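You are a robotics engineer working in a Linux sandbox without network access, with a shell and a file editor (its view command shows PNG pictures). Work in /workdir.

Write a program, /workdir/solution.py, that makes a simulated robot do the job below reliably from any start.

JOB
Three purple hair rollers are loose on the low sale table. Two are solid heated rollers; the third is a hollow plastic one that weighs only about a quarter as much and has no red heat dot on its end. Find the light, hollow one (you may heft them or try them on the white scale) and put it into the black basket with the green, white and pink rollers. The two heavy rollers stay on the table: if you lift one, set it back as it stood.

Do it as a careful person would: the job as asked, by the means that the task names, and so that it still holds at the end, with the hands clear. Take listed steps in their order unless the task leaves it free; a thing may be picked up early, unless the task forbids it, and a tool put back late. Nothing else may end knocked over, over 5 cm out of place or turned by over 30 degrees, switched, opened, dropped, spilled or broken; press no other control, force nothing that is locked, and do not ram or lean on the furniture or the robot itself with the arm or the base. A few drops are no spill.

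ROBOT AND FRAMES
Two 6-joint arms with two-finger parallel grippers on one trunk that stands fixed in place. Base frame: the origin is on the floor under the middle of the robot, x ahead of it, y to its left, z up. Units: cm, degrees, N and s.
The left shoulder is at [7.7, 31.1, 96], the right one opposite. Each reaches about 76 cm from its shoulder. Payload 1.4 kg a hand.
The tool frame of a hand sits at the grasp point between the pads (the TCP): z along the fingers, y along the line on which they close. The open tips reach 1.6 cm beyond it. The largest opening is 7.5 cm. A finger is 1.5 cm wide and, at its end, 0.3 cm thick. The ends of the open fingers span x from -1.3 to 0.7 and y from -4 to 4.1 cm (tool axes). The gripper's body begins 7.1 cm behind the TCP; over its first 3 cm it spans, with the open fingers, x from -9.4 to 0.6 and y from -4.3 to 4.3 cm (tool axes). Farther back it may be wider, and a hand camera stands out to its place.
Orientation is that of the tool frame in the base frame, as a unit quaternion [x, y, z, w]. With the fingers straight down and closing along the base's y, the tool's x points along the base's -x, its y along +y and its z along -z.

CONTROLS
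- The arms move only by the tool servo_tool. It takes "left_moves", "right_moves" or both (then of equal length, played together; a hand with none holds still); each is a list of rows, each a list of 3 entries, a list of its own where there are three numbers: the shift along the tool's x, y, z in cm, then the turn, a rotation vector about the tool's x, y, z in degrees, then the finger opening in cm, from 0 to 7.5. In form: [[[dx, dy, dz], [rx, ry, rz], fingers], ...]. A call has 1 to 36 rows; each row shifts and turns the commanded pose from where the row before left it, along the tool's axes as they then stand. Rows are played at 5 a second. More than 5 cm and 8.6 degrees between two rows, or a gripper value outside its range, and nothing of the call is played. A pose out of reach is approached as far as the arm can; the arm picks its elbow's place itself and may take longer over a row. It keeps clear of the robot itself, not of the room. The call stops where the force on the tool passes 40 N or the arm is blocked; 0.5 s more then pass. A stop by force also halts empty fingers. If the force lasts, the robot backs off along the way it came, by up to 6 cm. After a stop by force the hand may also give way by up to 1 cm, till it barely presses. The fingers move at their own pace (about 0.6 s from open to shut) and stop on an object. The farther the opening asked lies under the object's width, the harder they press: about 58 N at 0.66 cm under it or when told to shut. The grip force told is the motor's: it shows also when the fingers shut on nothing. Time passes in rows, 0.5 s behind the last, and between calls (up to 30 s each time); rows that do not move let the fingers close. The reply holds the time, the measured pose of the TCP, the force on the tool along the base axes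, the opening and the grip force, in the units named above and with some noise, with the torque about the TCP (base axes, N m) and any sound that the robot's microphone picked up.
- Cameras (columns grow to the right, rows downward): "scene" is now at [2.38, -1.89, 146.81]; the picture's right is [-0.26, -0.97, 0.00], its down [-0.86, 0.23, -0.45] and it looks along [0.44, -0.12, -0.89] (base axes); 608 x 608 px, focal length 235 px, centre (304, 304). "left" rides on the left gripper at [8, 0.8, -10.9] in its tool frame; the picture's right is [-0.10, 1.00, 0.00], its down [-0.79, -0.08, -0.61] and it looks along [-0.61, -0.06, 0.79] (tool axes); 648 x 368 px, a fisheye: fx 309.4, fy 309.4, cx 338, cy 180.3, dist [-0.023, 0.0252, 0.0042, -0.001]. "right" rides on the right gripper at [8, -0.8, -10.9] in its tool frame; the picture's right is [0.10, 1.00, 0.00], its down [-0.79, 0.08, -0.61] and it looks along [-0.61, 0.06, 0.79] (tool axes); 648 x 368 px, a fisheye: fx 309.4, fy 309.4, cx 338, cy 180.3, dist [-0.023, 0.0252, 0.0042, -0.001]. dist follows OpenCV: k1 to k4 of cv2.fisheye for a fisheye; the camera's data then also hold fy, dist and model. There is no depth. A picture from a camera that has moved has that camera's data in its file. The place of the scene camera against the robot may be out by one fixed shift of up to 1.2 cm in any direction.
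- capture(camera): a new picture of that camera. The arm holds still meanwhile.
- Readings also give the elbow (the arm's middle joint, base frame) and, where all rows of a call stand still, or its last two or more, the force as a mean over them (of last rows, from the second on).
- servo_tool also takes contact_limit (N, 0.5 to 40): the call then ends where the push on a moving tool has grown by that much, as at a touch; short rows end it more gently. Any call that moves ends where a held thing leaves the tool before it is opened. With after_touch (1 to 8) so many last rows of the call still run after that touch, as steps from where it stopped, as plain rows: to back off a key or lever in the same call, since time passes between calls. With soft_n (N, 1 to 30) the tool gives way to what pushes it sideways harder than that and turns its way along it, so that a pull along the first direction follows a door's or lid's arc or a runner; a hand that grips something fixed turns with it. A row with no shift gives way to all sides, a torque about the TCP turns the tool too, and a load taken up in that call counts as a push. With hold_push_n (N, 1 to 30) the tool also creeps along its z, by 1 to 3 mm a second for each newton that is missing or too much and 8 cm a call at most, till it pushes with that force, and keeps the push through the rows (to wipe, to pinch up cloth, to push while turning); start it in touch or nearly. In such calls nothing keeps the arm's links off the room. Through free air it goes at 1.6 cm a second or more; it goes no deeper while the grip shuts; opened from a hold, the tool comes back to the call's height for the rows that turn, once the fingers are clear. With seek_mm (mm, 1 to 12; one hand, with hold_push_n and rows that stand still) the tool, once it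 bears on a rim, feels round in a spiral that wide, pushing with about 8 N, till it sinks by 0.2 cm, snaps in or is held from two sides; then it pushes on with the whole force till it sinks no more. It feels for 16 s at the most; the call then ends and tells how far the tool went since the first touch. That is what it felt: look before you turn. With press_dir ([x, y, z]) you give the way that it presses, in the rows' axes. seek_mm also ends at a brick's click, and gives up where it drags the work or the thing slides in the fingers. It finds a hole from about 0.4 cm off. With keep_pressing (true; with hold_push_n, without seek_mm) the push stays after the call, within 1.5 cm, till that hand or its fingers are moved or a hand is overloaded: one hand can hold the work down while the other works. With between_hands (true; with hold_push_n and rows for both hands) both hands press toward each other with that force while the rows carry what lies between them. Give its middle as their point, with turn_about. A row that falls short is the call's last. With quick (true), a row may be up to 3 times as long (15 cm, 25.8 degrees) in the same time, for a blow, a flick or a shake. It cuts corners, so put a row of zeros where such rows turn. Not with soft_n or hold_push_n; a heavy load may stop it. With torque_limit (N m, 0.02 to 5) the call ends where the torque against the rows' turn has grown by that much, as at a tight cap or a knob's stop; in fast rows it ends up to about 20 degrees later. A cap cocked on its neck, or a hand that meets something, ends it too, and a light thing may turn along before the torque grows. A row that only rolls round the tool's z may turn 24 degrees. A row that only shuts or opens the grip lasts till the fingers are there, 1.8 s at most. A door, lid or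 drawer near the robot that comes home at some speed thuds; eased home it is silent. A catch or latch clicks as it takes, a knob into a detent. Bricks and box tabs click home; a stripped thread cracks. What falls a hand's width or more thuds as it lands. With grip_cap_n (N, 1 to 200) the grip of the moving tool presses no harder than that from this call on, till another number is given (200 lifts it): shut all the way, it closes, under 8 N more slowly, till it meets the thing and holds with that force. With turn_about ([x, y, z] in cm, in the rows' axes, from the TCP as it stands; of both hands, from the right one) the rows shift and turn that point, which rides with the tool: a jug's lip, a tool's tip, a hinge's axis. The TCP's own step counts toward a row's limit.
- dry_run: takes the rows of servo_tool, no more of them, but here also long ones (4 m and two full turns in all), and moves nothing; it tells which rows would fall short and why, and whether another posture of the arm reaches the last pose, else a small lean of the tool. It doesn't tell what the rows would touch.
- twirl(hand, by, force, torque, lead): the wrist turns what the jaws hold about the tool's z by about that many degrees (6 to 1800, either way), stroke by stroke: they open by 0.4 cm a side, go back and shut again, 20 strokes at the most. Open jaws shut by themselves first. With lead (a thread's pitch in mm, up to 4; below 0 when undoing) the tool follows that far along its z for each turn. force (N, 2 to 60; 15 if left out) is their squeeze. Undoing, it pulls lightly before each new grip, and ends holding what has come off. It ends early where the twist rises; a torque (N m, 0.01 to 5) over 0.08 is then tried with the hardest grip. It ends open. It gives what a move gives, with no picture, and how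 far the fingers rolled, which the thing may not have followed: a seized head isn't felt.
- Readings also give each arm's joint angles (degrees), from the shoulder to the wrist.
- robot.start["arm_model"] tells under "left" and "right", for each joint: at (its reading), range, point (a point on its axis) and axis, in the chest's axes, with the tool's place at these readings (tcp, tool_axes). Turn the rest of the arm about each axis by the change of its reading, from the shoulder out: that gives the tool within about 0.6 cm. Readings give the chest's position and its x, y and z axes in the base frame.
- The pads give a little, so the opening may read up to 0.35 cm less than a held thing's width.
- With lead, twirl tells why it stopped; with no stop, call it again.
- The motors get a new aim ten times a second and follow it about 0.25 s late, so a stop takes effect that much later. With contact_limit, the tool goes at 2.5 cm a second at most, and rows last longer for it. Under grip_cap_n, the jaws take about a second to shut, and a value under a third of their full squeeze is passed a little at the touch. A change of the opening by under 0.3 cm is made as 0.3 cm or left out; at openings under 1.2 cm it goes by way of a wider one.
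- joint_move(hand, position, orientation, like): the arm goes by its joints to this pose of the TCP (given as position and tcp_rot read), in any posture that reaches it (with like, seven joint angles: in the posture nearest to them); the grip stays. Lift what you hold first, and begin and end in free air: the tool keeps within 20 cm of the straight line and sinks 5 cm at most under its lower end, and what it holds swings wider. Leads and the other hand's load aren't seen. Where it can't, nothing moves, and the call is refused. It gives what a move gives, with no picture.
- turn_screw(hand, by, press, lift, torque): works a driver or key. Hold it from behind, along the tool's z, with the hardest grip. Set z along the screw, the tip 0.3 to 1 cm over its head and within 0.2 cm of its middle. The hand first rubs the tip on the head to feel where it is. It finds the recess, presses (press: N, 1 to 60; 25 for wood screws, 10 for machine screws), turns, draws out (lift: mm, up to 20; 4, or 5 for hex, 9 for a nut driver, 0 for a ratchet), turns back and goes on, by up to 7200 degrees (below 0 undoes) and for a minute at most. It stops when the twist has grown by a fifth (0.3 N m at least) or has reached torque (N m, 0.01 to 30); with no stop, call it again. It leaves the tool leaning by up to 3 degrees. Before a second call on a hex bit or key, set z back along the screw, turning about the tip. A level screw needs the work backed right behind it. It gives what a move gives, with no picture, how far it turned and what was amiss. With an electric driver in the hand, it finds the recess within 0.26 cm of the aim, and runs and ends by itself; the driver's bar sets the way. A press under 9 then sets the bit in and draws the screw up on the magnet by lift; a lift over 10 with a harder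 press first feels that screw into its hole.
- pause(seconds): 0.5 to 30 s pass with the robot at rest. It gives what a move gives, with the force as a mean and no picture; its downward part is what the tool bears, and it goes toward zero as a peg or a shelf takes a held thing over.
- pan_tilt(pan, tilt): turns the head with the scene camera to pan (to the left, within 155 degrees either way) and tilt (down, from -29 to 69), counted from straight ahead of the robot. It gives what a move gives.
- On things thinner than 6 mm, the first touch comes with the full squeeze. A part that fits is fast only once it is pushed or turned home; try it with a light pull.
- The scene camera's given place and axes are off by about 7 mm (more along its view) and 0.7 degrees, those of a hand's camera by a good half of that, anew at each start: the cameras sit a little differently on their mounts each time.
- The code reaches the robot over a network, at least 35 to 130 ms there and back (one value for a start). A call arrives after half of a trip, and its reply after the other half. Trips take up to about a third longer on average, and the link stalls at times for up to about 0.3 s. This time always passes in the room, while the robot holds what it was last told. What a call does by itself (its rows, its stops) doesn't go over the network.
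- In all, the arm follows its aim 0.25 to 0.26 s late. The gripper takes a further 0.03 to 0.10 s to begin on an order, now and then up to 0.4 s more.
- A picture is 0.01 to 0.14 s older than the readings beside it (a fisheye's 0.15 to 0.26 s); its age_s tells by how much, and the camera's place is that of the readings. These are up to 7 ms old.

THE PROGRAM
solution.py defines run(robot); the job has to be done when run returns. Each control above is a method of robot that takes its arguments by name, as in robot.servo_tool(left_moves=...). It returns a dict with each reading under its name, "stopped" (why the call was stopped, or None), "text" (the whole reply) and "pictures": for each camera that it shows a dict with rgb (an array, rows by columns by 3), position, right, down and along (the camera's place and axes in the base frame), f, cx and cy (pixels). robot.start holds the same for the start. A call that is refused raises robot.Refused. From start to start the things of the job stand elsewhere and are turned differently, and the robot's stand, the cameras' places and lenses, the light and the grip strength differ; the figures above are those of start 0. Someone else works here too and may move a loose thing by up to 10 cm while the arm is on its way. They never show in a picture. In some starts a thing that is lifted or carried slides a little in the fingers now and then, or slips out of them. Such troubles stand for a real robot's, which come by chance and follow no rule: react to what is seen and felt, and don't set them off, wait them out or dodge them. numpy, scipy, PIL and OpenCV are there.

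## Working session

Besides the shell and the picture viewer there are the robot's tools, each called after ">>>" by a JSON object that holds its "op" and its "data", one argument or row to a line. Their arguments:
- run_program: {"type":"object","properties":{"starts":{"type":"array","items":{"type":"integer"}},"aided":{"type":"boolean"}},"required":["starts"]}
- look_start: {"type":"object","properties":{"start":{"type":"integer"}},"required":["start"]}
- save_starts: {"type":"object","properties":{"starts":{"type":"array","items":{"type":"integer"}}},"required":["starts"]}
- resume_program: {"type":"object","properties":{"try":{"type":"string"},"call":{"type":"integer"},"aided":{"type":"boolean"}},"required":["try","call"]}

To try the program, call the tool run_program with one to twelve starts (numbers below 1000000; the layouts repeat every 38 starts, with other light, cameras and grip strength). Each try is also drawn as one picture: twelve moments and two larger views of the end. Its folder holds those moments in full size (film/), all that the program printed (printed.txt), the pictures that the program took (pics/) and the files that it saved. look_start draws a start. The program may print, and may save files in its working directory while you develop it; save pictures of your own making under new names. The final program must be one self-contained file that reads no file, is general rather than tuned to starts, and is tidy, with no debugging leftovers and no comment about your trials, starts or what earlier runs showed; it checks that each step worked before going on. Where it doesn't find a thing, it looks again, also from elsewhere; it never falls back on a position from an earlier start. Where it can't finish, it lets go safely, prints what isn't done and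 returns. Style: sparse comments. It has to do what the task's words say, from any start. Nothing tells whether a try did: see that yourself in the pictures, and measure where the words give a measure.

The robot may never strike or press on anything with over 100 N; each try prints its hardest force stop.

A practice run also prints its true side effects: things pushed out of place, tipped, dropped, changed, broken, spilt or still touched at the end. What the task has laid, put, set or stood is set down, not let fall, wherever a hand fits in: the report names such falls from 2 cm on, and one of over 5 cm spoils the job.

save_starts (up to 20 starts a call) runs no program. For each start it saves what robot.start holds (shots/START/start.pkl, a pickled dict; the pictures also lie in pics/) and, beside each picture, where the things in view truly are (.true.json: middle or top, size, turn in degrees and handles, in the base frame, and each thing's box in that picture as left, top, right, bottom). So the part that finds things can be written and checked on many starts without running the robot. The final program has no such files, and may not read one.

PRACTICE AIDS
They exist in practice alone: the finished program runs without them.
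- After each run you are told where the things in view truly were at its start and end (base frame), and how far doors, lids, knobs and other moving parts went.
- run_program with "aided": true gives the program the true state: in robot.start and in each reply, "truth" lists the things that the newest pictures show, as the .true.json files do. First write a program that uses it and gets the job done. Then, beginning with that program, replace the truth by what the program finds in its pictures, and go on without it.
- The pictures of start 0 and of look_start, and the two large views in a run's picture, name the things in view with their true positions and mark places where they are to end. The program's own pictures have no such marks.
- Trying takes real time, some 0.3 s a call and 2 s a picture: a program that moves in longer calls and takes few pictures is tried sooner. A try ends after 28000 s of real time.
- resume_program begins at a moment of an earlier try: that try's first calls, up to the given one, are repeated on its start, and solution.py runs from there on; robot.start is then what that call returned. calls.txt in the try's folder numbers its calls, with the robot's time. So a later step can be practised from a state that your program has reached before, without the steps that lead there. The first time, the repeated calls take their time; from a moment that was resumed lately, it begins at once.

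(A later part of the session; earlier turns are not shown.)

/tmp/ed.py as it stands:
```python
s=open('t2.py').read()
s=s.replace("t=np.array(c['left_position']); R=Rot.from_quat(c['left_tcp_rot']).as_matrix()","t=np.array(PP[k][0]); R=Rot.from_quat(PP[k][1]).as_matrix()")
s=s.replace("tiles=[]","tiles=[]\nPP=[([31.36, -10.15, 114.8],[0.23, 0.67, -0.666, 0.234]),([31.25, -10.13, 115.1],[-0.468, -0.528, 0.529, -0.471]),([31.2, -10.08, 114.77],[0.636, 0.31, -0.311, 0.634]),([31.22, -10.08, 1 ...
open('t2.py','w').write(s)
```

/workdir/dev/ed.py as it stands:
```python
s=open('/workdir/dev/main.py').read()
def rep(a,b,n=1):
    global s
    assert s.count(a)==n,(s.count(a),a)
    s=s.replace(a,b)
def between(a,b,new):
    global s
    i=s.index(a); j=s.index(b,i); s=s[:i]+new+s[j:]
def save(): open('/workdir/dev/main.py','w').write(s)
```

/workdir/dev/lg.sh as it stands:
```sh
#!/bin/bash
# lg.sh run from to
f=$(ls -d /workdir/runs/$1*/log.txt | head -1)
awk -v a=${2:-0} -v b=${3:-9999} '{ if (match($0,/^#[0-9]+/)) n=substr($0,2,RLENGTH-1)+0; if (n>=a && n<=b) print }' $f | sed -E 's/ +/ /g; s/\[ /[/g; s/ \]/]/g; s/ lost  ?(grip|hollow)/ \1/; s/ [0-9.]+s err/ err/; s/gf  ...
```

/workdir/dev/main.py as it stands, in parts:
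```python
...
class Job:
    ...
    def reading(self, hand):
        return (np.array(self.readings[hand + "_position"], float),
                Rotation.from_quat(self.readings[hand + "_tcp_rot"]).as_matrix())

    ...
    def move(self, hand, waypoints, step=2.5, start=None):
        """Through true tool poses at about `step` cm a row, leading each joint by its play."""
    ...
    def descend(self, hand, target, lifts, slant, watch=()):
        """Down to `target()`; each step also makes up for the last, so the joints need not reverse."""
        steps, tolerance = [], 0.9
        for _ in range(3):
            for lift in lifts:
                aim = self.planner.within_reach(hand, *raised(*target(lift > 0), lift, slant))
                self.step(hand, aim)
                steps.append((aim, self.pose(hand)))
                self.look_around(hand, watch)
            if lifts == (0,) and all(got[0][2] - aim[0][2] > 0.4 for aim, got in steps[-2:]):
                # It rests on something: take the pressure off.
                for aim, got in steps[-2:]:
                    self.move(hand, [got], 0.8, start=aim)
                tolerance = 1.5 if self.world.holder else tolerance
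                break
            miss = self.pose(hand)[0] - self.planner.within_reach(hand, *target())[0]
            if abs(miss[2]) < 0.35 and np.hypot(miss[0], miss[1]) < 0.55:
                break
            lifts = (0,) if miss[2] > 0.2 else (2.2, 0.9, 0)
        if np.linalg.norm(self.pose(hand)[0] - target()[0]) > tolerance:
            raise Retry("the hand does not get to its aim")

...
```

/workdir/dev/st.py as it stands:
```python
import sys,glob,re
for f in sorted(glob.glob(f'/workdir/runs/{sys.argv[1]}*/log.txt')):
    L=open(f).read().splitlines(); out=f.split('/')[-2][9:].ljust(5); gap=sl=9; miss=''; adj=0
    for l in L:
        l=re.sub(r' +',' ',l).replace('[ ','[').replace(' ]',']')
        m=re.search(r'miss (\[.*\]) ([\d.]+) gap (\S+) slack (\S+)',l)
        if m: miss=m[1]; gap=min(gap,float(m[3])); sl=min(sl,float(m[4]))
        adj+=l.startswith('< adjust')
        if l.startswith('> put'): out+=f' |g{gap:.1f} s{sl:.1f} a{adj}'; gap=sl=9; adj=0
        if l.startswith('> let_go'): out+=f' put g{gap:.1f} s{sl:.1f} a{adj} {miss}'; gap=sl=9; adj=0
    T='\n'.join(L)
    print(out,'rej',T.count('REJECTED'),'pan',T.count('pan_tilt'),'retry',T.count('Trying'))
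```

>>> {"op": "run_program", "data": {
  "starts": [110,111,112,113,114,115,116,117,118,119,120,130]
}}

```text
start 110: the program ran to its end; ended at 128 s after 90 calls; force stops 0; side effects: none; picture: runs/027_start110/film.png
truly, at the start (base frame, cm): hair roller middle [62.4, 16.5, 73.2], turned 50.0 degrees; roller basket middle [55.2, -10.6, 75.0], turned 35.0 degrees; heated roller middle [51.2, 15.5, 73.0], turned 50.0 degrees; heated roller middle [69.9, 15.1, 73.0], turned -111.0 degrees; hair net box middle [22.8, 66.2, 88.5], turned 2.0 degrees; hair clip box middle [11.9, 65.3, 86.7], turned 5.0 degrees; perm rod box middle [-0.1, 64.4, 85.0], turned 7.0 degrees; hair roller middle [46.7, -12.3, 73.5], turned 35.0 degrees; hair roller middle [51.0, -9.3, 73.5], turned 35.0 degrees; hair roller middle [50.6, -18.0, 73.5], turned 35.0 degrees; hair roller middle [55.0, -15.0, 73.5], turned 35.0 degrees; hair roller middle [59.7, -3.2, 73.5], turned 35.0 degrees
truly, at the end (base frame, cm): hair roller middle [57.5, -8.9, 73.5], turned -13.0 degrees; roller basket middle [55.2, -10.6, 75.0], turned 35.0 degrees; heated roller middle [51.2, 15.5, 73.0], turned 50.0 degrees; heated roller middle [69.9, 15.1, 73.0], turned -111.0 degrees; hair roller middle [50.6, -18.0, 73.5], turned 35.0 degrees; hair roller middle [46.7, -12.3, 73.5], turned 35.0 degrees; hair roller middle [55.0, -15.0, 73.5], turned 35.0 degrees; hair net box middle [23.9, 66.3, 118.0], turned 5.0 degrees; hair roller middle [51.0, -9.3, 73.5], turned 35.0 degrees; hair net box middle [22.8, 66.2, 88.5], turned 2.0 degrees
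truly, parts that move: dye scale tare button slides from 0 (shut) to 2 (open) mm: -0 at the start, -0 to -0 on the way, -0 at the end
Done: the hollow roller is in the basket.
calls 90 pictures 59 t 127.6

start 111: the program ran to its end; ended at 148 s after 102 calls; force stops 0; side effects: none; picture: runs/027_start111/film.png
truly, at the start (base frame, cm): hair roller middle [71.5, 5.7, 73.2], turned -60.0 degrees; roller basket middle [61.3, -10.1, 75.0], turned 177.0 degrees; heated roller middle [65.9, 14.5, 73.0], turned 119.0 degrees; heated roller middle [80.7, 0.3, 73.0], turned 62.0 degrees; hair roller middle [53.2, -13.1, 73.5], turned 177.0 degrees; hair roller middle [53.6, -6.1, 73.5], turned 177.0 degrees; hair roller middle [63.8, -13.7, 73.5], turned 177.0 degrees; hair roller middle [64.2, -6.7, 73.5], turned 177.0 degrees
truly, at the end (base frame, cm): hair roller middle [58.4, -10.0, 73.5], turned -152.0 degrees; roller basket middle [61.3, -10.1, 75.0], turned 177.0 degrees; heated roller middle [65.9, 14.5, 73.0], turned 119.0 degrees; heated roller middle [80.7, 0.3, 73.0], turned 62.0 degrees; hair net box middle [33.8, 67.9, 88.5], turned -6.0 degrees; hair roller middle [53.2, -13.1, 73.5], turned 177.0 degrees; hair net box middle [34.9, 67.9, 118.0], turned -3.0 degrees; hair clip box middle [22.9, 68.6, 86.7], turned -3.0 degrees; hair clip box middle [24.0, 68.2, 121.5], turned -2.0 degrees; hair roller middle [53.6, -6.1, 73.5], turned 177.0 degrees
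Trying again: not where it was: hollow
Done: the hollow roller is in the basket.
calls 102 pictures 66 t 147.3

start 112: the program ran to its end; ended at 141 s after 98 calls; force stops 0; side effects: none; picture: runs/027_start112/film.png
truly, at the start (base frame, cm): hair roller middle [70.4, 6.1, 73.2], turned 157.0 degrees; roller basket middle [64.7, -14.4, 75.0], turned -98.0 degrees; heated roller middle [55.7, 7.1, 73.0], turned 8.0 degrees; heated roller middle [84.9, 11.3, 73.0], turned 166.0 degrees; hair roller middle [60.1, -21.7, 73.5], turned -98.0 degrees; hair roller middle [61.6, -11.2, 73.5], turned -98.0 degrees; hair roller middle [62.3, -5.9, 73.5], turned -98.0 degrees
truly, at the end (base frame, cm): hair roller middle [63.0, -16.6, 73.5], turned -131.0 degrees; roller basket middle [64.7, -14.4, 75.0], turned -98.0 degrees; heated roller middle [55.7, 7.1, 73.0], turned 8.0 degrees; heated roller middle [84.9, 11.3, 73.0], turned 166.0 degrees; hair net box middle [35.3, 63.9, 88.5], turned -4.0 degrees; hair net box middle [36.5, 63.9, 118.0], turned 0.0 degrees; hair roller middle [60.1, -21.7, 73.5], turned -98.0 degrees; hair clip box middle [24.4, 64.1, 86.7], turned -1.0 degrees; hair clip box middle [25.5, 63.7, 121.5], turned 1.0 degrees; hair roller middle [67.0, -22.7, 73.5], turned -98.0 degrees
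truly, parts that move: dye scale tare button slides from 0 (shut) to 2 (open) mm: -0 at the start, -0 to -0 on the way, -0 at the end
Trying again: not where it was: hollow
Done: the hollow roller is in the basket.
calls 98 pictures 63 t 141.2

start 113: the program ran to its end; ended at 104 s after 59 calls; force stops 0; side effects: none; picture: runs/027_start113/film.png
truly, at the start (base frame, cm): hair roller middle [55.0, -54.0, 73.2], turned -18.0 degrees; roller basket middle [38.7, -67.4, 75.0], turned -136.0 degrees; heated roller middle [38.9, -40.2, 73.0], turned -18.0 degrees; heated roller middle [70.1, -66.4, 73.0], turned -113.0 degrees; hair roller middle [30.6, -70.3, 73.5], turned -136.0 degrees; hair roller middle [38.2, -63.0, 73.5], turned -136.0 degrees; hair roller middle [42.0, -59.3, 73.5], turned -136.0 degrees; hair roller middle [35.4, -75.4, 73.5], turned -136.0 degrees; hair roller middle [43.0, -68.0, 73.5], turned -136.0 degrees; hair roller middle [46.9, -64.3, 73.5], turned -136.0 degrees; hair clip box middle [63.8, 22.5, 86.7], turned -51.0 degrees
truly, at the end (base frame, cm): hair roller middle [37.0, -68.9, 73.5], turned -107.0 degrees; roller basket middle [38.7, -67.4, 75.0], turned -136.0 degrees; heated roller middle [38.9, -40.2, 73.0], turned -18.0 degrees; heated roller middle [70.1, -66.4, 73.0], turned -113.0 degrees; hair clip box middle [63.8, 22.5, 86.7], turned -51.0 degrees; hair net box middle [70.6, 14.0, 88.5], turned -53.0 degrees
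truly, parts that move: dye scale tare button slides from 0 (shut) to 2 (open) mm: -0 at the start, -0 to -0 on the way, -0 at the end
Trying again: not where it was: hollow
Done: the hollow roller is in the basket.
calls 59 pictures 38 t 103.8

start 114: the program ran to its end; ended at 149 s after 97 calls; force stops 0; side effects: none; picture: runs/027_start114/film.png
truly, at the start (base frame, cm): hair roller middle [65.5, 11.3, 73.2], turned 3.0 degrees; roller basket middle [65.6, -9.7, 75.0], turned 167.0 degrees; heated roller middle [48.6, 8.4, 73.0], turned 77.0 degrees; heated roller middle [75.3, 12.2, 73.0], turned 53.0 degrees; hair roller middle [57.1, -11.3, 73.5], turned 167.0 degrees; hair roller middle [58.7, -4.5, 73.5], turned 167.0 degrees; hair roller middle [67.4, -13.8, 73.5], turned 167.0 degrees
truly, at the end (base frame, cm): hair roller middle [63.2, -9.5, 73.5], turned 47.0 degrees; roller basket middle [65.6, -9.7, 75.0], turned 167.0 degrees; heated roller middle [48.6, 8.4, 73.0], turned 77.0 degrees; heated roller middle [75.3, 12.2, 73.0], turned 53.0 degrees; hair net box middle [36.4, 66.1, 118.0], turned -4.0 degrees; hair net box middle [35.2, 66.2, 88.5], turned -7.0 degrees; hair clip box middle [24.4, 67.0, 86.7], turned -4.0 degrees; hair clip box middle [25.4, 66.6, 121.5], turned -2.0 degrees; hair roller middle [57.1, -11.3, 73.5], turned 167.0 degrees; perm rod box middle [13.3, 67.9, 119.7], turned -2.0 degrees; perm rod box middle [12.3, 67.9, 85.0], turned -2.0 degrees; hair roller middle [58.7, -4.5, 73.5], turned 167.0 degrees; hair roller middle [67.4, -13.8, 73.5], turned 167.0 degrees
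Trying again: not where it was: hollow
Done: the hollow roller is in the basket.
calls 97 pictures 63 t 148.9

start 115: the program ran to its end; ended at 155 s after 120 calls; force stops 0; side effects: none; picture: runs/027_start115/film.png
truly, at the start (base frame, cm): hair roller middle [70.9, 17.9, 73.2], turned 110.0 degrees; roller basket middle [69.4, -6.2, 75.0], turned -103.0 degrees; heated roller middle [63.3, 20.6, 73.0], turned 3.0 degrees; heated roller middle [80.5, 20.7, 73.0], turned -125.0 degrees; hair net box middle [20.4, 66.8, 88.5], turned 4.0 degrees; hair clip box middle [9.6, 65.4, 86.7], turned 7.0 degrees; perm rod box middle [-2.4, 64.0, 85.0], turned 9.0 degrees
truly, at the end (base frame, cm): hair roller middle [68.0, -9.0, 73.5], turned 83.0 degrees; roller basket middle [69.4, -6.2, 75.0], turned -103.0 degrees; heated roller middle [63.3, 20.6, 73.0], turned 3.0 degrees; heated roller middle [80.5, 20.7, 73.0], turned -125.0 degrees; hair net box middle [21.5, 66.9, 118.0], turned 8.0 degrees; hair net box middle [20.4, 66.8, 88.5], turned 4.0 degrees; hair roller middle [64.0, -13.2, 73.5], turned -103.0 degrees
Trying again: the hand does not get to its aim
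Done: the hollow roller is in the basket.
calls 120 pictures 81 t 155.0

start 116: the program ran to its end; ended at 133 s after 93 calls; force stops 0; side effects: none; picture: runs/027_start116/film.png
truly, at the start (base frame, cm): hair roller middle [69.3, 8.1, 73.2], turned 105.0 degrees; roller basket middle [68.0, -10.5, 75.0], turned 93.0 degrees; heated roller middle [64.0, 15.9, 73.0], turned -159.0 degrees; heated roller middle [81.5, 13.9, 73.0], turned -172.0 degrees; hair roller middle [64.6, -13.4, 73.5], turned 93.0 degrees; hair roller middle [65.0, -18.7, 73.5], turned 93.0 degrees; hair roller middle [64.0, -2.8, 73.5], turned 93.0 degrees
truly, at the end (base frame, cm): hair roller middle [68.0, -7.8, 73.5], turned 146.0 degrees; roller basket middle [68.0, -10.5, 75.0], turned 93.0 degrees; heated roller middle [64.0, 15.9, 73.0], turned -159.0 degrees; heated roller middle [81.5, 13.9, 73.0], turned -172.0 degrees; hair net box middle [33.9, 66.3, 88.5], turned 0.0 degrees; hair net box middle [35.0, 66.4, 118.0], turned 3.0 degrees; hair clip box middle [23.0, 65.9, 86.7], turned 3.0 degrees; hair clip box middle [24.1, 65.6, 121.5], turned 4.0 degrees; perm rod box middle [11.9, 65.6, 119.7], turned 4.0 degrees; perm rod box middle [11.0, 65.4, 85.0], turned 5.0 degrees; hair roller middle [65.0, -18.7, 73.5], turned 93.0 degrees; hair roller middle [64.5, -13.7, 73.5], turned 93.0 degrees
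Done: the hollow roller is in the basket.
calls 93 pictures 62 t 132.3

start 117: the program ran to its end; ended at 152 s after 101 calls; force stops 0; side effects: none; picture: runs/027_start117/film.png
truly, at the start (base frame, cm): hair roller middle [68.4, 1.4, 73.2], turned 122.0 degrees; roller basket middle [62.9, -21.2, 75.0], turned -178.0 degrees; heated roller middle [50.3, 8.3, 73.0], turned -41.0 degrees; heated roller middle [82.5, 2.6, 73.0], turned -99.0 degrees; hair roller middle [54.9, -17.9, 73.5], turned -178.0 degrees; hair roller middle [55.1, -24.9, 73.5], turned -178.0 degrees; hair roller middle [65.5, -17.6, 73.5], turned -178.0 degrees
truly, at the end (base frame, cm): hair roller middle [60.4, -20.9, 73.5], turned 108.0 degrees; roller basket middle [62.9, -21.2, 75.0], turned -178.0 degrees; heated roller middle [50.3, 8.3, 73.0], turned -41.0 degrees; heated roller middle [82.5, 2.6, 73.0], turned -99.0 degrees; hair roller middle [55.1, -24.9, 73.5], turned -178.0 degrees; hair net box middle [39.9, 63.2, 88.5], turned -8.0 degrees; hair net box middle [41.0, 63.1, 118.0], turned -5.0 degrees; hair roller middle [54.9, -17.9, 73.5], turned -178.0 degrees; hair clip box middle [29.0, 64.2, 86.7], turned -5.0 degrees; hair clip box middle [30.1, 63.7, 121.5], turned -4.0 degrees; hair roller middle [65.7, -24.6, 73.5], turned -178.0 degrees
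Trying again: not where it was: hollow
Done: the hollow roller is in the basket.
calls 101 pictures 66 t 151.9

start 118: the program ran to its end; ended at 76 s after 53 calls; force stops 0; side effects: none; picture: runs/027_start118/film.png
truly, at the start (base frame, cm): hair roller middle [68.6, -1.2, 73.2], turned -66.0 degrees; roller basket middle [69.7, -20.3, 75.0], turned -12.0 degrees; heated roller middle [49.7, -6.4, 73.0], turned -73.0 degrees; heated roller middle [86.5, 4.2, 73.0], turned -117.0 degrees; hair clip box middle [27.6, 62.4, 86.7], turned -6.0 degrees; hair net box middle [38.5, 61.3, 88.5], turned -8.0 degrees; perm rod box middle [15.6, 63.6, 85.0], turned -3.0 degrees; hair net box middle [39.6, 61.2, 118.0], turned -5.0 degrees; hair bead box middle [2.4, 64.8, 88.5], turned -8.0 degrees; hair roller middle [61.1, -22.0, 73.5], turned -12.0 degrees; hair roller middle [62.6, -15.2, 73.5], turned -12.0 degrees
truly, at the end (base frame, cm): hair roller middle [72.9, -21.0, 73.5], turned -8.0 degrees; roller basket middle [69.7, -20.3, 75.0], turned -12.0 degrees; heated roller middle [49.7, -6.4, 73.0], turned -73.0 degrees; heated roller middle [86.5, 4.2, 73.0], turned -117.0 degrees
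truly, parts that move: dye scale tare button slides from 0 (shut) to 2 (open) mm: -0 at the start, -0 to -0 on the way, -0 at the end
Done: the hollow roller is in the basket.
calls 53 pictures 34 t 75.4

start 119: the program ran to its end; ended at 68 s after 51 calls; force stops 0; side effects: none; picture: runs/027_start119/film.png
truly, at the start (base frame, cm): hair roller middle [59.8, 11.3, 73.2], turned 0.0 degrees; roller basket middle [59.1, -11.4, 75.0], turned -170.0 degrees; heated roller middle [52.9, 8.4, 73.0], turned -1.0 degrees; heated roller middle [72.0, 12.6, 73.0], turned -178.0 degrees; hair net box middle [29.8, 66.2, 88.5], turned 1.0 degrees; hair clip box middle [18.9, 65.5, 86.7], turned 4.0 degrees; perm rod box middle [6.9, 64.7, 85.0], turned 6.0 degrees; hair roller middle [50.7, -9.3, 73.5], turned -170.0 degrees; hair roller middle [52.0, -16.2, 73.5], turned -170.0 degrees; hair bead box middle [-6.4, 63.7, 88.5], turned 1.0 degrees; hair roller middle [61.2, -7.4, 73.5], turned -170.0 degrees; hair roller middle [62.4, -14.3, 73.5], turned -170.0 degrees
truly, at the end (base frame, cm): hair roller middle [56.3, -11.5, 73.5], turned -48.0 degrees; roller basket middle [59.1, -11.4, 75.0], turned -170.0 degrees; heated roller middle [52.9, 8.4, 73.0], turned -1.0 degrees; heated roller middle [72.0, 12.6, 73.0], turned -178.0 degrees; hair net box middle [30.9, 66.3, 118.0], turned 4.0 degrees; hair net box middle [29.8, 66.2, 88.5], turned 1.0 degrees; hair roller middle [52.0, -16.2, 73.5], turned -170.0 degrees; hair roller middle [50.7, -9.2, 73.5], turned -170.0 degrees; hair clip box middle [18.9, 65.5, 86.7], turned 4.0 degrees; hair clip box middle [20.0, 65.2, 121.5], turned 6.0 degrees; hair roller middle [62.4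, -14.3, 73.5], turned -170.0 degrees
truly, parts that move: dye scale tare button slides from 0 (shut) to 2 (open) mm: -0 at the start, -0 to -0 on the way, -0 at the end
Done: the hollow roller is in the basket.
calls 51 pictures 34 t 68.0

start 120: the program ran to its end; ended at 127 s after 89 calls; force stops 0; side effects: none; picture: runs/027_start120/film.png
truly, at the start (base frame, cm): hair roller middle [74.1, 11.9, 73.2], turned -56.0 degrees; roller basket middle [65.8, -12.6, 75.0], turned 54.0 degrees; heated roller middle [62.7, 10.0, 73.0], turned -50.0 degrees; heated roller middle [88.6, 6.9, 73.0], turned -179.0 degrees; hair roller middle [58.2, -16.9, 73.5], turned 54.0 degrees; hair roller middle [61.4, -12.7, 73.5], turned 54.0 degrees; hair roller middle [63.9, -21.1, 73.5], turned 54.0 degrees; hair roller middle [67.0, -16.8, 73.5], turned 54.0 degrees
truly, at the end (base frame, cm): hair roller middle [67.8, -10.2, 73.5], turned -67.0 degrees; roller basket middle [65.8, -12.6, 75.0], turned 54.0 degrees; heated roller middle [62.7, 10.0, 73.0], turned -50.0 degrees; heated roller middle [88.6, 6.9, 73.0], turned -179.0 degrees; hair net box middle [38.4, 66.3, 88.5], turned -5.0 degrees; hair net box middle [39.5, 66.3, 118.0], turned -2.0 degrees; hair roller middle [58.3, -16.9, 73.5], turned 54.0 degrees; hair roller middle [63.9, -21.1, 73.5], turned 54.0 degrees; hair clip box middle [27.5, 66.7, 86.7], turned -2.0 degrees; hair clip box middle [28.6, 66.3, 121.5], turned 0.0 degrees
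truly, parts that move: dye scale tare button slides from 0 (shut) to 2 (open) mm: -0 at the start, -0 to -0 on the way, -0 at the end
Done: the hollow roller is in the basket.
calls 89 pictures 59 t 126.3

start 130: the program ran to its end; ended at 66 s after 51 calls; force stops 0; side effects: none; picture: runs/027_start130/film.png
truly, at the start (base frame, cm): hair roller middle [62.3, 13.3, 73.2], turned 116.0 degrees; roller basket middle [66.4, -6.9, 75.0], turned 166.0 degrees; heated roller middle [52.1, 15.9, 73.0], turned -96.0 degrees; heated roller middle [77.1, 13.6, 73.0], turned 75.0 degrees; hair roller middle [57.9, -8.3, 73.5], turned 166.0 degrees; hair roller middle [59.7, -1.6, 73.5], turned 166.0 degrees
truly, at the end (base frame, cm): hair roller middle [63.5, -6.2, 73.5], turned 140.0 degrees; roller basket middle [66.4, -6.9, 75.0], turned 166.0 degrees; heated roller middle [52.1, 15.9, 73.0], turned -96.0 degrees; heated roller middle [77.1, 13.6, 73.0], turned 75.0 degrees
Done: the hollow roller is in the basket.
calls 51 pictures 34 t 65.6
```

```bash
cd /workdir/dev; cat f.sh; grep -v "idle\|see scene" ../runs/027_start115/log.txt | cut -c1-190 | sed -n 1,140p
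```

```text
#!/bin/bash
W=260 /workdir/dev/lg.sh $1 $2 $3 | grep -v "idle\|see scene\|   fit " | sed -E 's/ basket off.*\]//; s/ F \[[^]]*\]//' | cut -c1-150
> survey
< route 0.0s [ 37.    30.17 103.  ]
#1 t=4.0 left 17 rows -> [36.96, 30.23, 103.28] op 7.5 gf 0.0 F [1.9, 0.5, 0.9] 
   miss [-0.04  0.06  0.28] 0.7 gap 21.60 slack 2.40
< route 0.0s [ 36.69 -34.36 103.  ]
#2 t=8.0 right 17 rows -> [36.55, -34.41, 102.6] op 7.5 gf 0.0 F [-4.0, 2.6, -2.8] 
   miss [-0.14 -0.05 -0.4 ] 0.5 gap 20.94 slack 2.10
< identify True -0.029 0.090 0.214
   fit basket 141/144
< identify True -0.112 0.270 0.493
   fit basket 141/144
< plan 7.9s left cost 2.37 grip [ 0.66  0.    0.61 47.    0.  ] heading -2 op 7.5
> pick
#6 t=18.6 left 3 rows -> [36.96, 30.28, 103.25] op 7.5 gf 0.2 F [0.1, 0.3, 0.5] 
< route 0.0s [64.35 18.52 82.5 ]
#7 t=23.8 left 23 rows -> [64.74, 17.57, 81.73] op 7.5 gf 0.0 F [-5.7, 1.6, 2.9] 
   miss [-0.34 -0.22 -0.54] 0.7 gap 3.10 slack 6.62
   fit hollow 22/28
#8 see left 0.1s err [-0.07  0.23  0.04  1.58 -0.08  3.47] lost  hollow [70.51 18.27 73.2 ]
   fit hollow 9/10
#11 t=27.7 left 12 rows -> [68.62, 17.86, 77.89] op 7.5 gf 0.0 F [-7.2, 1.4, 2.3] 
   miss [ 0.06  0.13 -0.08] 0.1 gap 2.28 slack 4.75
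   fit hollow 21/26
#12 see left 0.1s err [ 0.02  0.23 -0.21  1.22 -0.46  3.54] lost  hollow [70.46 18.39 73.2 ]
   fit hollow 10/10
#15 t=30.8 left 8 rows -> [70.03, 17.9, 75.95] op 7.5 gf 0.1 F [-12.8, 1.9, 2.3] 
   miss [ 0.03 -0.04  0.12] 0.1 gap 2.41 slack 3.25
   fit hollow 23/24
#16 see left 0.1s err [ 0.04  0.29 -0.21  1.08 -0.63  3.53] lost  hollow [70.46 18.36 73.2 ]
   fit hollow 10/10
#19 t=33.6 left 6 rows -> [70.82, 17.94, 74.69] op 7.5 gf 0.1 F [-8.7, 1.7, 1.8] 
   miss [0.02 0.06 0.08] 0.3 gap 2.27 slack 2.51
   fit hollow 10/15
#20 see left 0.0s err [ 0.02  0.28 -0.21  1.08 -0.68  3.56] lost  hollow [70.44 18.32 73.2 ]
   fit hollow 10/10
   fit hollow 1/1
#23 t=37.9 left 3 rows -> [70.9, 17.82, 74.79] op 4.16 gf 16.7 F [-1.4, -0.2, 0.8] 
#24 t=40.0 left 8 rows -> [70.81, 17.8, 77.08] op 4.16 gf 16.6 F [8.7, -1.9, -2.6] 
   miss [-0.08 -0.02 -0.52] 0.6 gap 3.07 slack 2.86
> put left
< measure_grip 0.0s [ 0.86  0.    0.67 47.    0.  ]
#25 see left 0.1s err [ 0.01  0.39 -0.36  1.19 -0.72  3.62] lost 
< place 0.9s [-10.75 -18.2  -24.44   0.     0.  ] cost 2.08
< route 0.0s [70.41 18.34 81.  ] [70.41 18.34 86.  ] [53.55  8.56 86.  ] [53.55  8.56 81.  ] [53.55  8.56 77.08]
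#26 t=48.0 left 31 rows -> [53.66, 7.95, 77.84] op 4.16 gf 16.8 F [-3.2, 0.9, 1.3] 
   miss [-0.22  0.01  0.08] 0.2 gap 3.31 slack 6.68
   fit grip 19/22
< measure_grip 0.1s [ 0.79 -0.07  0.58 47.15 -0.  ]
#27 see left 0.1s err [-0.14  0.29 -0.22  1.2  -0.58  3.45] lost 
#30 t=50.9 left 7 rows -> [54.13, 8.29, 75.98] op 4.16 gf 16.8 F [-3.3, 0.4, 1.7] 
   miss [0.13 0.19 0.07] 0.2 gap 3.65 slack 6.58
   fit grip 19/22
< measure_grip 0.0s [ 0.83 -0.07  0.53 47.04 -0.01]
#31 see left 0.1s err [-0.08  0.17 -0.22  1.24 -0.51  3.45] lost 
#34 t=53.4 left 6 rows -> [53.97, 8.04, 74.74] op 4.14 gf 16.8 F [-3.8, 0.7, 2.4] 
   miss [-0.08 -0.14  0.01] 0.3 gap 2.65 slack 6.48
   fit grip 17/21
< measure_grip 0.1s [ 0.8  -0.07  0.54 47.17 -0.09]
#35 see left 0.1s err [-0.11  0.16 -0.19  1.28 -0.27  3.39] lost 
> let_go left
#38 t=55.5 left 3 rows -> [54.06, 8.13, 74.79] op 5.74 gf 0.0 F [-2.4, 1.2, 0.2] 
#39 t=58.9 left 14 rows -> [54.27, 8.06, 82.58] op 5.74 gf 0.1 F [3.8, -1.0, -1.8] 
   miss [ 0.23 -0.08 -0.01] 0.3 gap 3.10 slack 6.61
> survey
< route 0.0s [ 37.    30.17 103.  ]
#40 t=63.7 left 21 rows -> [37.36, 30.0, 103.35] op 5.74 gf 0.0 F [-0.8, -0.6, -2.9] 
   miss [-0.08  0.08  0.02] 0.4 gap 21.38 slack 2.43
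   fit basket 141/144
   fit search up [53.62  8.6   0.  ] 3.00
   fit search lying [ 54.83   7.47 140.43] 0.90
   fit basket 141/144
< identify True -0.133 0.258 0.492
   fit basket 142/144
< plan 10.6s right cost 1.62 grip [ 0.98  0.    1.13 41.    0.  ] heading 22 op 7.5
> pick
#44 t=77.2 right 3 rows -> [36.57, -34.39, 102.67] op 7.5 gf 0.1 F [-1.4, 1.1, -3.2] 
< route 0.0s [48.86  6.68 82.5 ]
#45 t=83.6 right 28 rows -> [49.06, 7.89, 83.5] op 7.5 gf 0.1 F [-6.5, -6.5, 2.4] 
   miss [ 0.28 -0.04  0.35] 0.3 gap 3.47 slack 6.60
   fit hollow 38/38
#46 see right 0.1s err [ 1.29 -0.14  0.02  4.8  -0.1  -4.61] lost  hollow [53.56  8.56 73.2 ]
   fit hollow 8/9
#49 t=87.5 right 12 rows -> [51.46, 9.59, 79.51] op 7.5 gf 0.1 F [-1.7, -0.3, 0.6] 
   miss [0.19 0.2  0.24] 0.5 gap 3.08 slack 6.19
   fit hollow 38/38
#50 see right 0.1s err [ 1.29  0.   -0.05  4.94  0.06 -4.74] lost  hollow [53.57  8.52 73.2 ]
   fit hollow 7/7
#53 t=90.6 right 8 rows -> [52.52, 9.56, 76.87] op 7.5 gf 0.1 F [-3.6, -3.0, 2.3] 
   miss [-0.22 -0.23 -0.18] 0.3 gap 3.35 slack 5.68
   fit hollow 38/40
#54 see right 0.1s err [ 1.28 -0.01 -0.08  4.86  0.07 -4.74] lost  hollow [53.57  8.55 73.2 ]
   fit hollow 6/7
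#57 t=93.2 right 6 rows -> [53.45, 10.13, 75.91] op 7.5 gf 0.1 F [-5.2, -4.5, 1.6] 
   miss [-0.    0.04  0.04] 0.2 gap 3.04 slack 5.15
   fit hollow 37/40
#58 see right 0.1s err [ 1.27 -0.   -0.11  4.83  0.07 -4.79] lost  hollow [53.53  8.57 73.2 ]
   fit hollow 6/6
#61 t=97.4 right 3 rows -> [53.49, 10.18, 76.01] op 4.19 gf 15.7 F [-1.9, -0.6, 0.3] 
#62 t=99.6 right 8 rows -> [53.3, 10.08, 78.39] op 4.19 gf 15.6 F [0.6, -0.9, -1.8] 
   miss [-0.17 -0.09 -0.44] 0.9 gap 3.00 slack 5.43
> put right
   fit grip 26/32
< measure_grip 0.1s [ 1.17  0.36  1.12 40.87  0.14]
#63 see right 0.1s err [ 1.34 -0.07 -0.16  4.99 -0.23 -4.84] lost 
< place 0.9s [ 2.8  -0.75 13.35  0.    0.  ] cost 1.18
< route 0.0s [53.5   8.39 78.  ] [53.5   8.39 83.  ] [53.5   8.39 88.  ] [67.58 -8.79 88.  ] [67.58 -8.79 83.91]
#64 t=107.5 right 30 rows -> [67.85, -7.63, 85.93] op 4.13 gf 16.0 F [-3.1, -0.4, 1.5] 
   miss [0.16 0.08 0.51] 1.1 gap 3.62 slack 3.19
   fit grip 28/31
< measure_grip 0.1s [ 1.2   0.36  1.08 40.89  0.05]
   fit basket 93/104
#65 see right 0.1s err [ 1.17 -0.19  0.02  5.02  0.25 -4.23] lost 
   fit basket 88/93
#68 t=110.5 right 7 rows -> [67.72, -7.57, 83.28] op 4.13 gf 16.0 F [-6.4, -1.7, 2.3] 
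   miss [-0.37  0.13 -0.36] 0.9 gap 3.20 slack 2.80
   fit grip 28/31
< measure_grip 0.1s [ 1.22  0.34  1.05 41.03 -0.04]
   fit basket 95/108
#69 see right 0.1s err [ 1.11 -0.33 -0.06  4.93  0.09 -4.03] lost 
   fit basket 79/88
#72 t=114.0 right 9 rows -> [68.27, -7.84, 79.76] op 4.13 gf 16.3 F [-8.8, -1.1, 1.3] 
   miss [ 0.05 -0.35 -0.09] 0.7 gap 1.45 slack 2.15
< measure_grip 0.0s [ 1.23  0.34  1.03 41.1  -0.05]
#73 see right 0.1s err [ 1.06 -0.37 -0.09  5.02  0.05 -4.1 ] lost 
#76 t=116.8 right 7 rows -> [68.44, -7.17, 77.67] op 4.13 gf 15.8 F [-15.2, -4.9, 3.1] 
   miss [0.12 0.3  0.05] 0.5 gap 1.07 slack 1.62
< measure_grip 0.0s [ 1.23  0.34  1.03 41.12 -0.06]
#77 see right 0.1s err [ 1.07 -0.36 -0.16  5.04 -0.12 -4.02] lost 
#80 t=119.2 right 6 rows -> [68.62, -7.4, 77.11] op 4.13 gf 17.5 F [-8.6, -3.3, 3.3] 
   miss [0.39 0.01 0.65] 1.2 gap 0.57 slack 1.65
< measure_grip 0.0s [ 1.23  0.34  1.03 41.13 -0.07]
#81 see right 0.0s err [ 1.06 -0.36 -0.16  5.04 -0.14 -4.  ] lost 
#84 t=121.5 right 5 rows -> [68.53, -7.12, 77.07] op 4.13 gf 17.4 F [-7.1, -3.0, 3.0] 
   miss [0.32 0.26 0.62] 1.0 gap 0.60 slack 1.54
< measure_grip 0.0s [ 1.23  0.34  1.03 41.14 -0.07]
#85 see right 0.1s err [ 1.06 -0.39 -0.24  5.14 -0.29 -4.1 ] lost 
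#88 t=123.8 right 5 rows -> [68.61, -7.46, 77.22] op 4.13 gf 17.6 F [5.1, 1.7, -0.6] 
   miss [-0.04 -0.15  0.02] 0.3 gap 0.54 slack 1.64
#89 t=125.3 right 5 rows -> [69.06, -6.92, 78.38] op 4.13 gf 17.2 F [-5.5, -1.7, 0.4] 
   miss [0.54 0.13 1.17] 1.2 gap 0.61 slack 1.39
```

View /workdir/runs/027_start115/film.png

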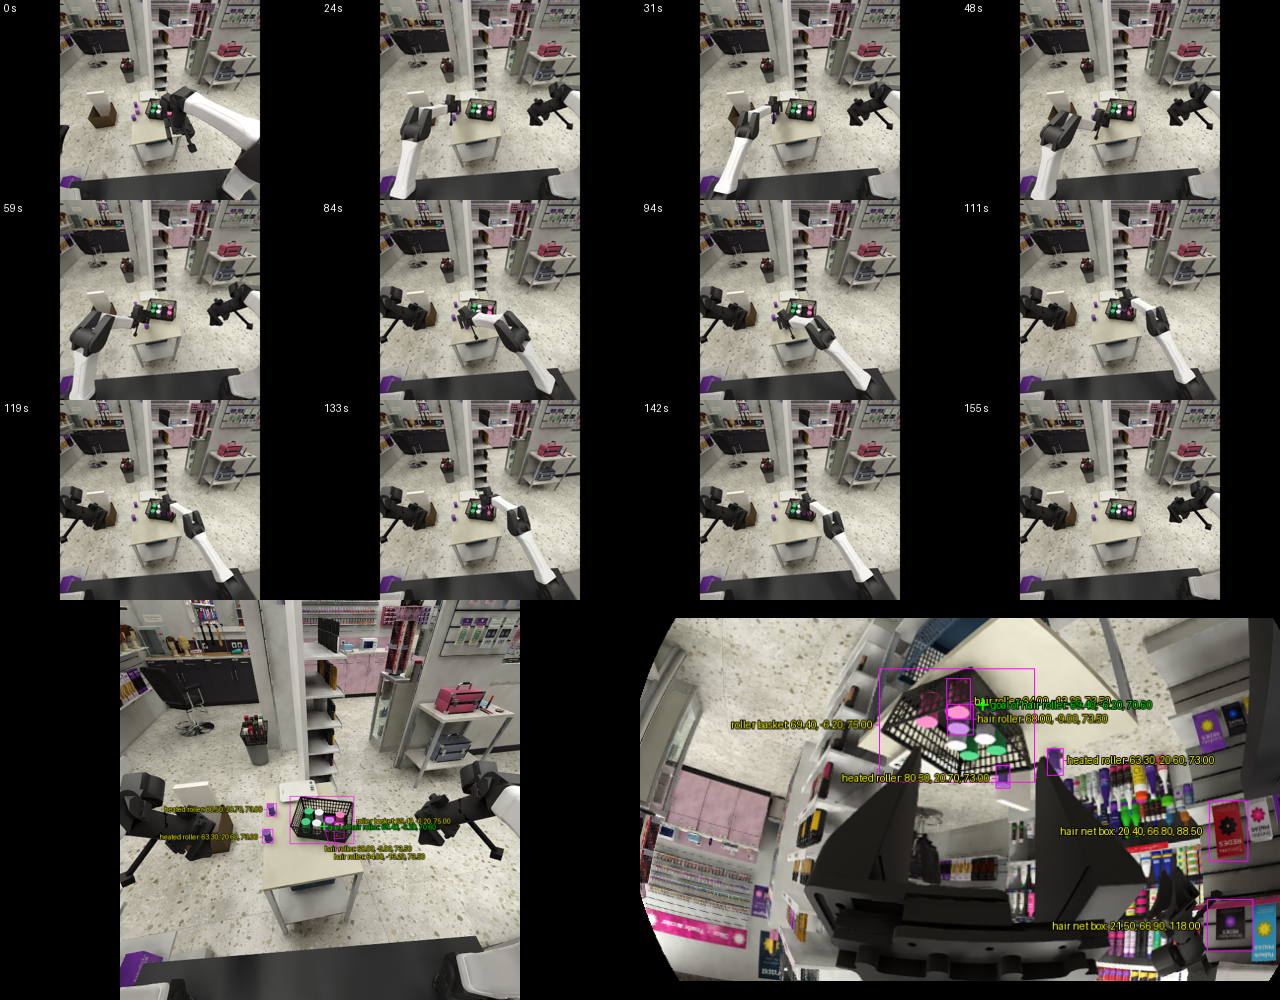

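```bash
cd /workdir/dev; grep -v "idle\|see scene\|   fit\|measure_grip" ../runs/027_start115/log.txt | cut -c1-190 | awk '/^#89 /,0' | head -50; echo; grep -c "" ../runs/02[5-7]_*/printed.txt | head -0; grep -h "Trying" ../runs/02[0-25-7]_*/printed.txt | sort | uniq -c; python st.py 027 2>&1 | tail -20
```

```text
#89 t=125.3 right 5 rows -> [69.06, -6.92, 78.38] op 4.13 gf 17.2 F [-5.5, -1.7, 0.4] 
   miss [0.54 0.13 1.17] 1.2 gap 0.61 slack 1.39
PRINT Trying again: the hand does not get to its aim
> back_off
#90 t=128.9 right 15 rows -> [68.51, -7.4, 85.27] op 4.13 gf 18.2 F [7.3, 3.0, -1.9] 
   miss [-0.49 -0.46 -1.68] 1.9 gap 3.06 slack 2.38
> survey
> put right
#94 see right 0.1s err [ 0.97 -0.47 -0.22  5.11 -0.32 -3.76] lost 
< place 0.7s [ 2.91 -0.88 12.75  0.    0.  ] cost 1.17
< route 0.0s [67.48 -8.85 84.33]
#95 t=132.5 right 4 rows -> [68.28, -7.37, 86.11] op 4.13 gf 17.5 F [8.3, 2.7, -1.2] 
   miss [0.26 0.04 0.2 ] 0.7 gap 3.00 slack 2.64
#96 see right 0.1s err [ 0.99 -0.46 -0.18  5.09 -0.25 -3.76] lost 
#99 t=135.3 right 6 rows -> [68.04, -7.3, 84.57] op 4.13 gf 17.4 F [-8.8, -4.3, 0.8] 
   miss [0.   0.09 0.25] 0.4 gap 3.17 slack 2.44
#100 see right 0.1s err [ 1.05 -0.49 -0.13  4.96 -0.23 -3.76] lost 
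#103 t=138.8 right 10 rows -> [67.95, -7.36, 80.46] op 4.13 gf 17.5 F [-7.5, -2.7, 1.2] 
   miss [-0.15 -0.03  0.1 ] 0.5 gap 2.03 slack 1.89
#104 see right 0.1s err [ 1.03 -0.58 -0.15  5.09 -0.04 -3.85] lost 
#107 t=141.6 right 7 rows -> [68.41, -7.11, 78.12] op 4.13 gf 17.7 F [-7.1, -2.3, 1.2] 
   miss [0.12 0.2  0.05] 0.4 gap 1.24 slack 1.07
#108 see right 0.1s err [ 0.98 -0.54 -0.18  5.17 -0.13 -3.9 ] lost 
#111 t=144.0 right 5 rows -> [68.59, -7.3, 77.11] op 4.13 gf 17.1 F [-8.3, -2.8, 1.6] 
   miss [ 0.3  -0.02  0.2 ] 0.7 gap 0.86 slack 1.00
#112 see right 0.0s err [ 0.97 -0.54 -0.18  5.17 -0.13 -3.88] lost 
> let_go right
#115 t=146.1 right 3 rows -> [68.54, -7.26, 77.09] op 5.82 gf 0.0 F [3.0, 1.2, 0.4] 
#116 t=149.0 right 12 rows -> [68.17, -7.58, 82.87] op 5.82 gf 0.1 F [3.0, 1.1, -1.5] 
   miss [-0.32 -0.3  -0.67] 1.0 gap 3.26 slack 1.94
> survey
< route 0.0s [ 36.69 -34.36 103.  ]
#117 t=155.0 right 27 rows -> [37.45, -34.11, 103.79] op 5.82 gf 0.0 F [2.7, 0.9, -0.4] 
   miss [-0.1  -0.    0.04] 0.9 gap 21.38 slack 2.42
< identify True -0.118 0.257 0.422
PRINT Done: the hollow roller is in the basket.
PRINT calls 120 pictures 81 t 155.0

     23 Trying again: not where it was: hollow
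      1 Trying again: something is in the hand's way
      2 Trying again: the fingers did not close on the roller
      2 Trying again: the hand does not get to its aim
      1 Trying again: the hand stopped short
110   |g2.4 s2.1 a0 put g2.4 s6.1 a0 [0.04 -0.03 -0.03] |g2.4 s2.5 a0 put g1.1 s3.7 a0 [0.12 0.1 0.16] rej 0 pan 0 retry 0
111   |g1.4 s2.1 a0 put g2.9 s4.2 a0 [0.08 -0.06 0.14] |g2.6 s1.8 a0 put g1.0 s3.5 a0 [0.12 -0.04 0.17] rej 0 pan 0 retry 1
112   |g0.9 s0.7 a2 put g1.9 s4.3 a0 [0.05 -0.15 0.13] |g2.8 s2.4 a0 put g1.1 s0.3 a1 [0. 0.02 -0.07] rej 0 pan 0 retry 1
113   |g2.9 s-0.4 a0 put g1.4 s2.6 a0 [0.1 -0.11 0.24] rej 0 pan 0 retry 1
114   |g1.6 s1.2 a0 put g2.4 s5.4 a0 [-0.01 0.04 0.09] |g2.1 s2.1 a0 put g1.2 s1.0 a0 [0.15 -0.03 0.22] rej 0 pan 0 retry 1
115   |g2.3 s2.1 a0 put g2.6 s6.5 a0 [-0.08 -0.14 0.01] |g3.0 s2.4 a0 |g0.5 s1.4 a0 put g0.9 s1.0 a0 [0.3 -0.02 0.2] rej 0 pan 0 retry 1
116   |g1.7 s2.0 a1 put g2.7 s4.9 a0 [0.02 0.17 -0.03] |g3.0 s2.0 a0 put g0.3 s4.1 a0 [0.23 0.22 0.31] rej 0 pan 0 retry 0
117   |g1.5 s1.9 a0 put g2.6 s5.5 a0 [0.09 0.2 0.05] |g2.5 s1.6 a0 put g0.9 s5.3 a0 [0.27 0.36 0.04] rej 0 pan 0 retry 1
118   |g1.9 s2.1 a0 put g0.4 s2.2 a1 [0.55 0.05 0.16] rej 0 pan 0 retry 0
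119   |g2.3 s2.1 a2 put g0.4 s1.6 a0 [0.18 0. 0.01] rej 0 pan 0 retry 0
120   |g1.7 s1.2 a0 put g2.2 s4.5 a0 [0.03 0.08 0.01] |g3.0 s2.5 a0 put g0.6 s0.4 a1 [0.12 0.14 0.05] rej 0 pan 0 retry 0
130   |g3.0 s2.1 a0 put g0.9 s1.6 a0 [0.02 -0.05 -0.07] rej 0 pan 0 retry 0
```

```bash
cd /workdir/dev; python - <<'E'
from ed import *
rep('''                # It rests on something: take the pressure off.
                for aim, got in steps[-2:]:
                    self.move(hand, [got], 0.8, start=aim)
''','''                # It rests on something: take the pressure off.
                resting = self.reading(hand)[0][2]
                for aim, got in steps[-2:]:
                    if self.reading(hand)[0][2] < resting + 0.1:
                        self.move(hand, [got], 0.8, start=aim)
''')
save()
E
cp main.py ../solution.py; cd ..; python -c "import solution"; python -m pyflakes solution.py 2>&1 | head; grep -n "truth\|open(\|pickle\|imwrite\|#" solution.py; awk 'length>105' solution.py | wc -l
```

```text
python3.13: No module named pyflakes
62:# Geometry
143:# The arms
305:# Pictures
453:# What is where
908:# Planning
1134:# Doing it
1226:                # It rests on something: take the pressure off.
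0
```

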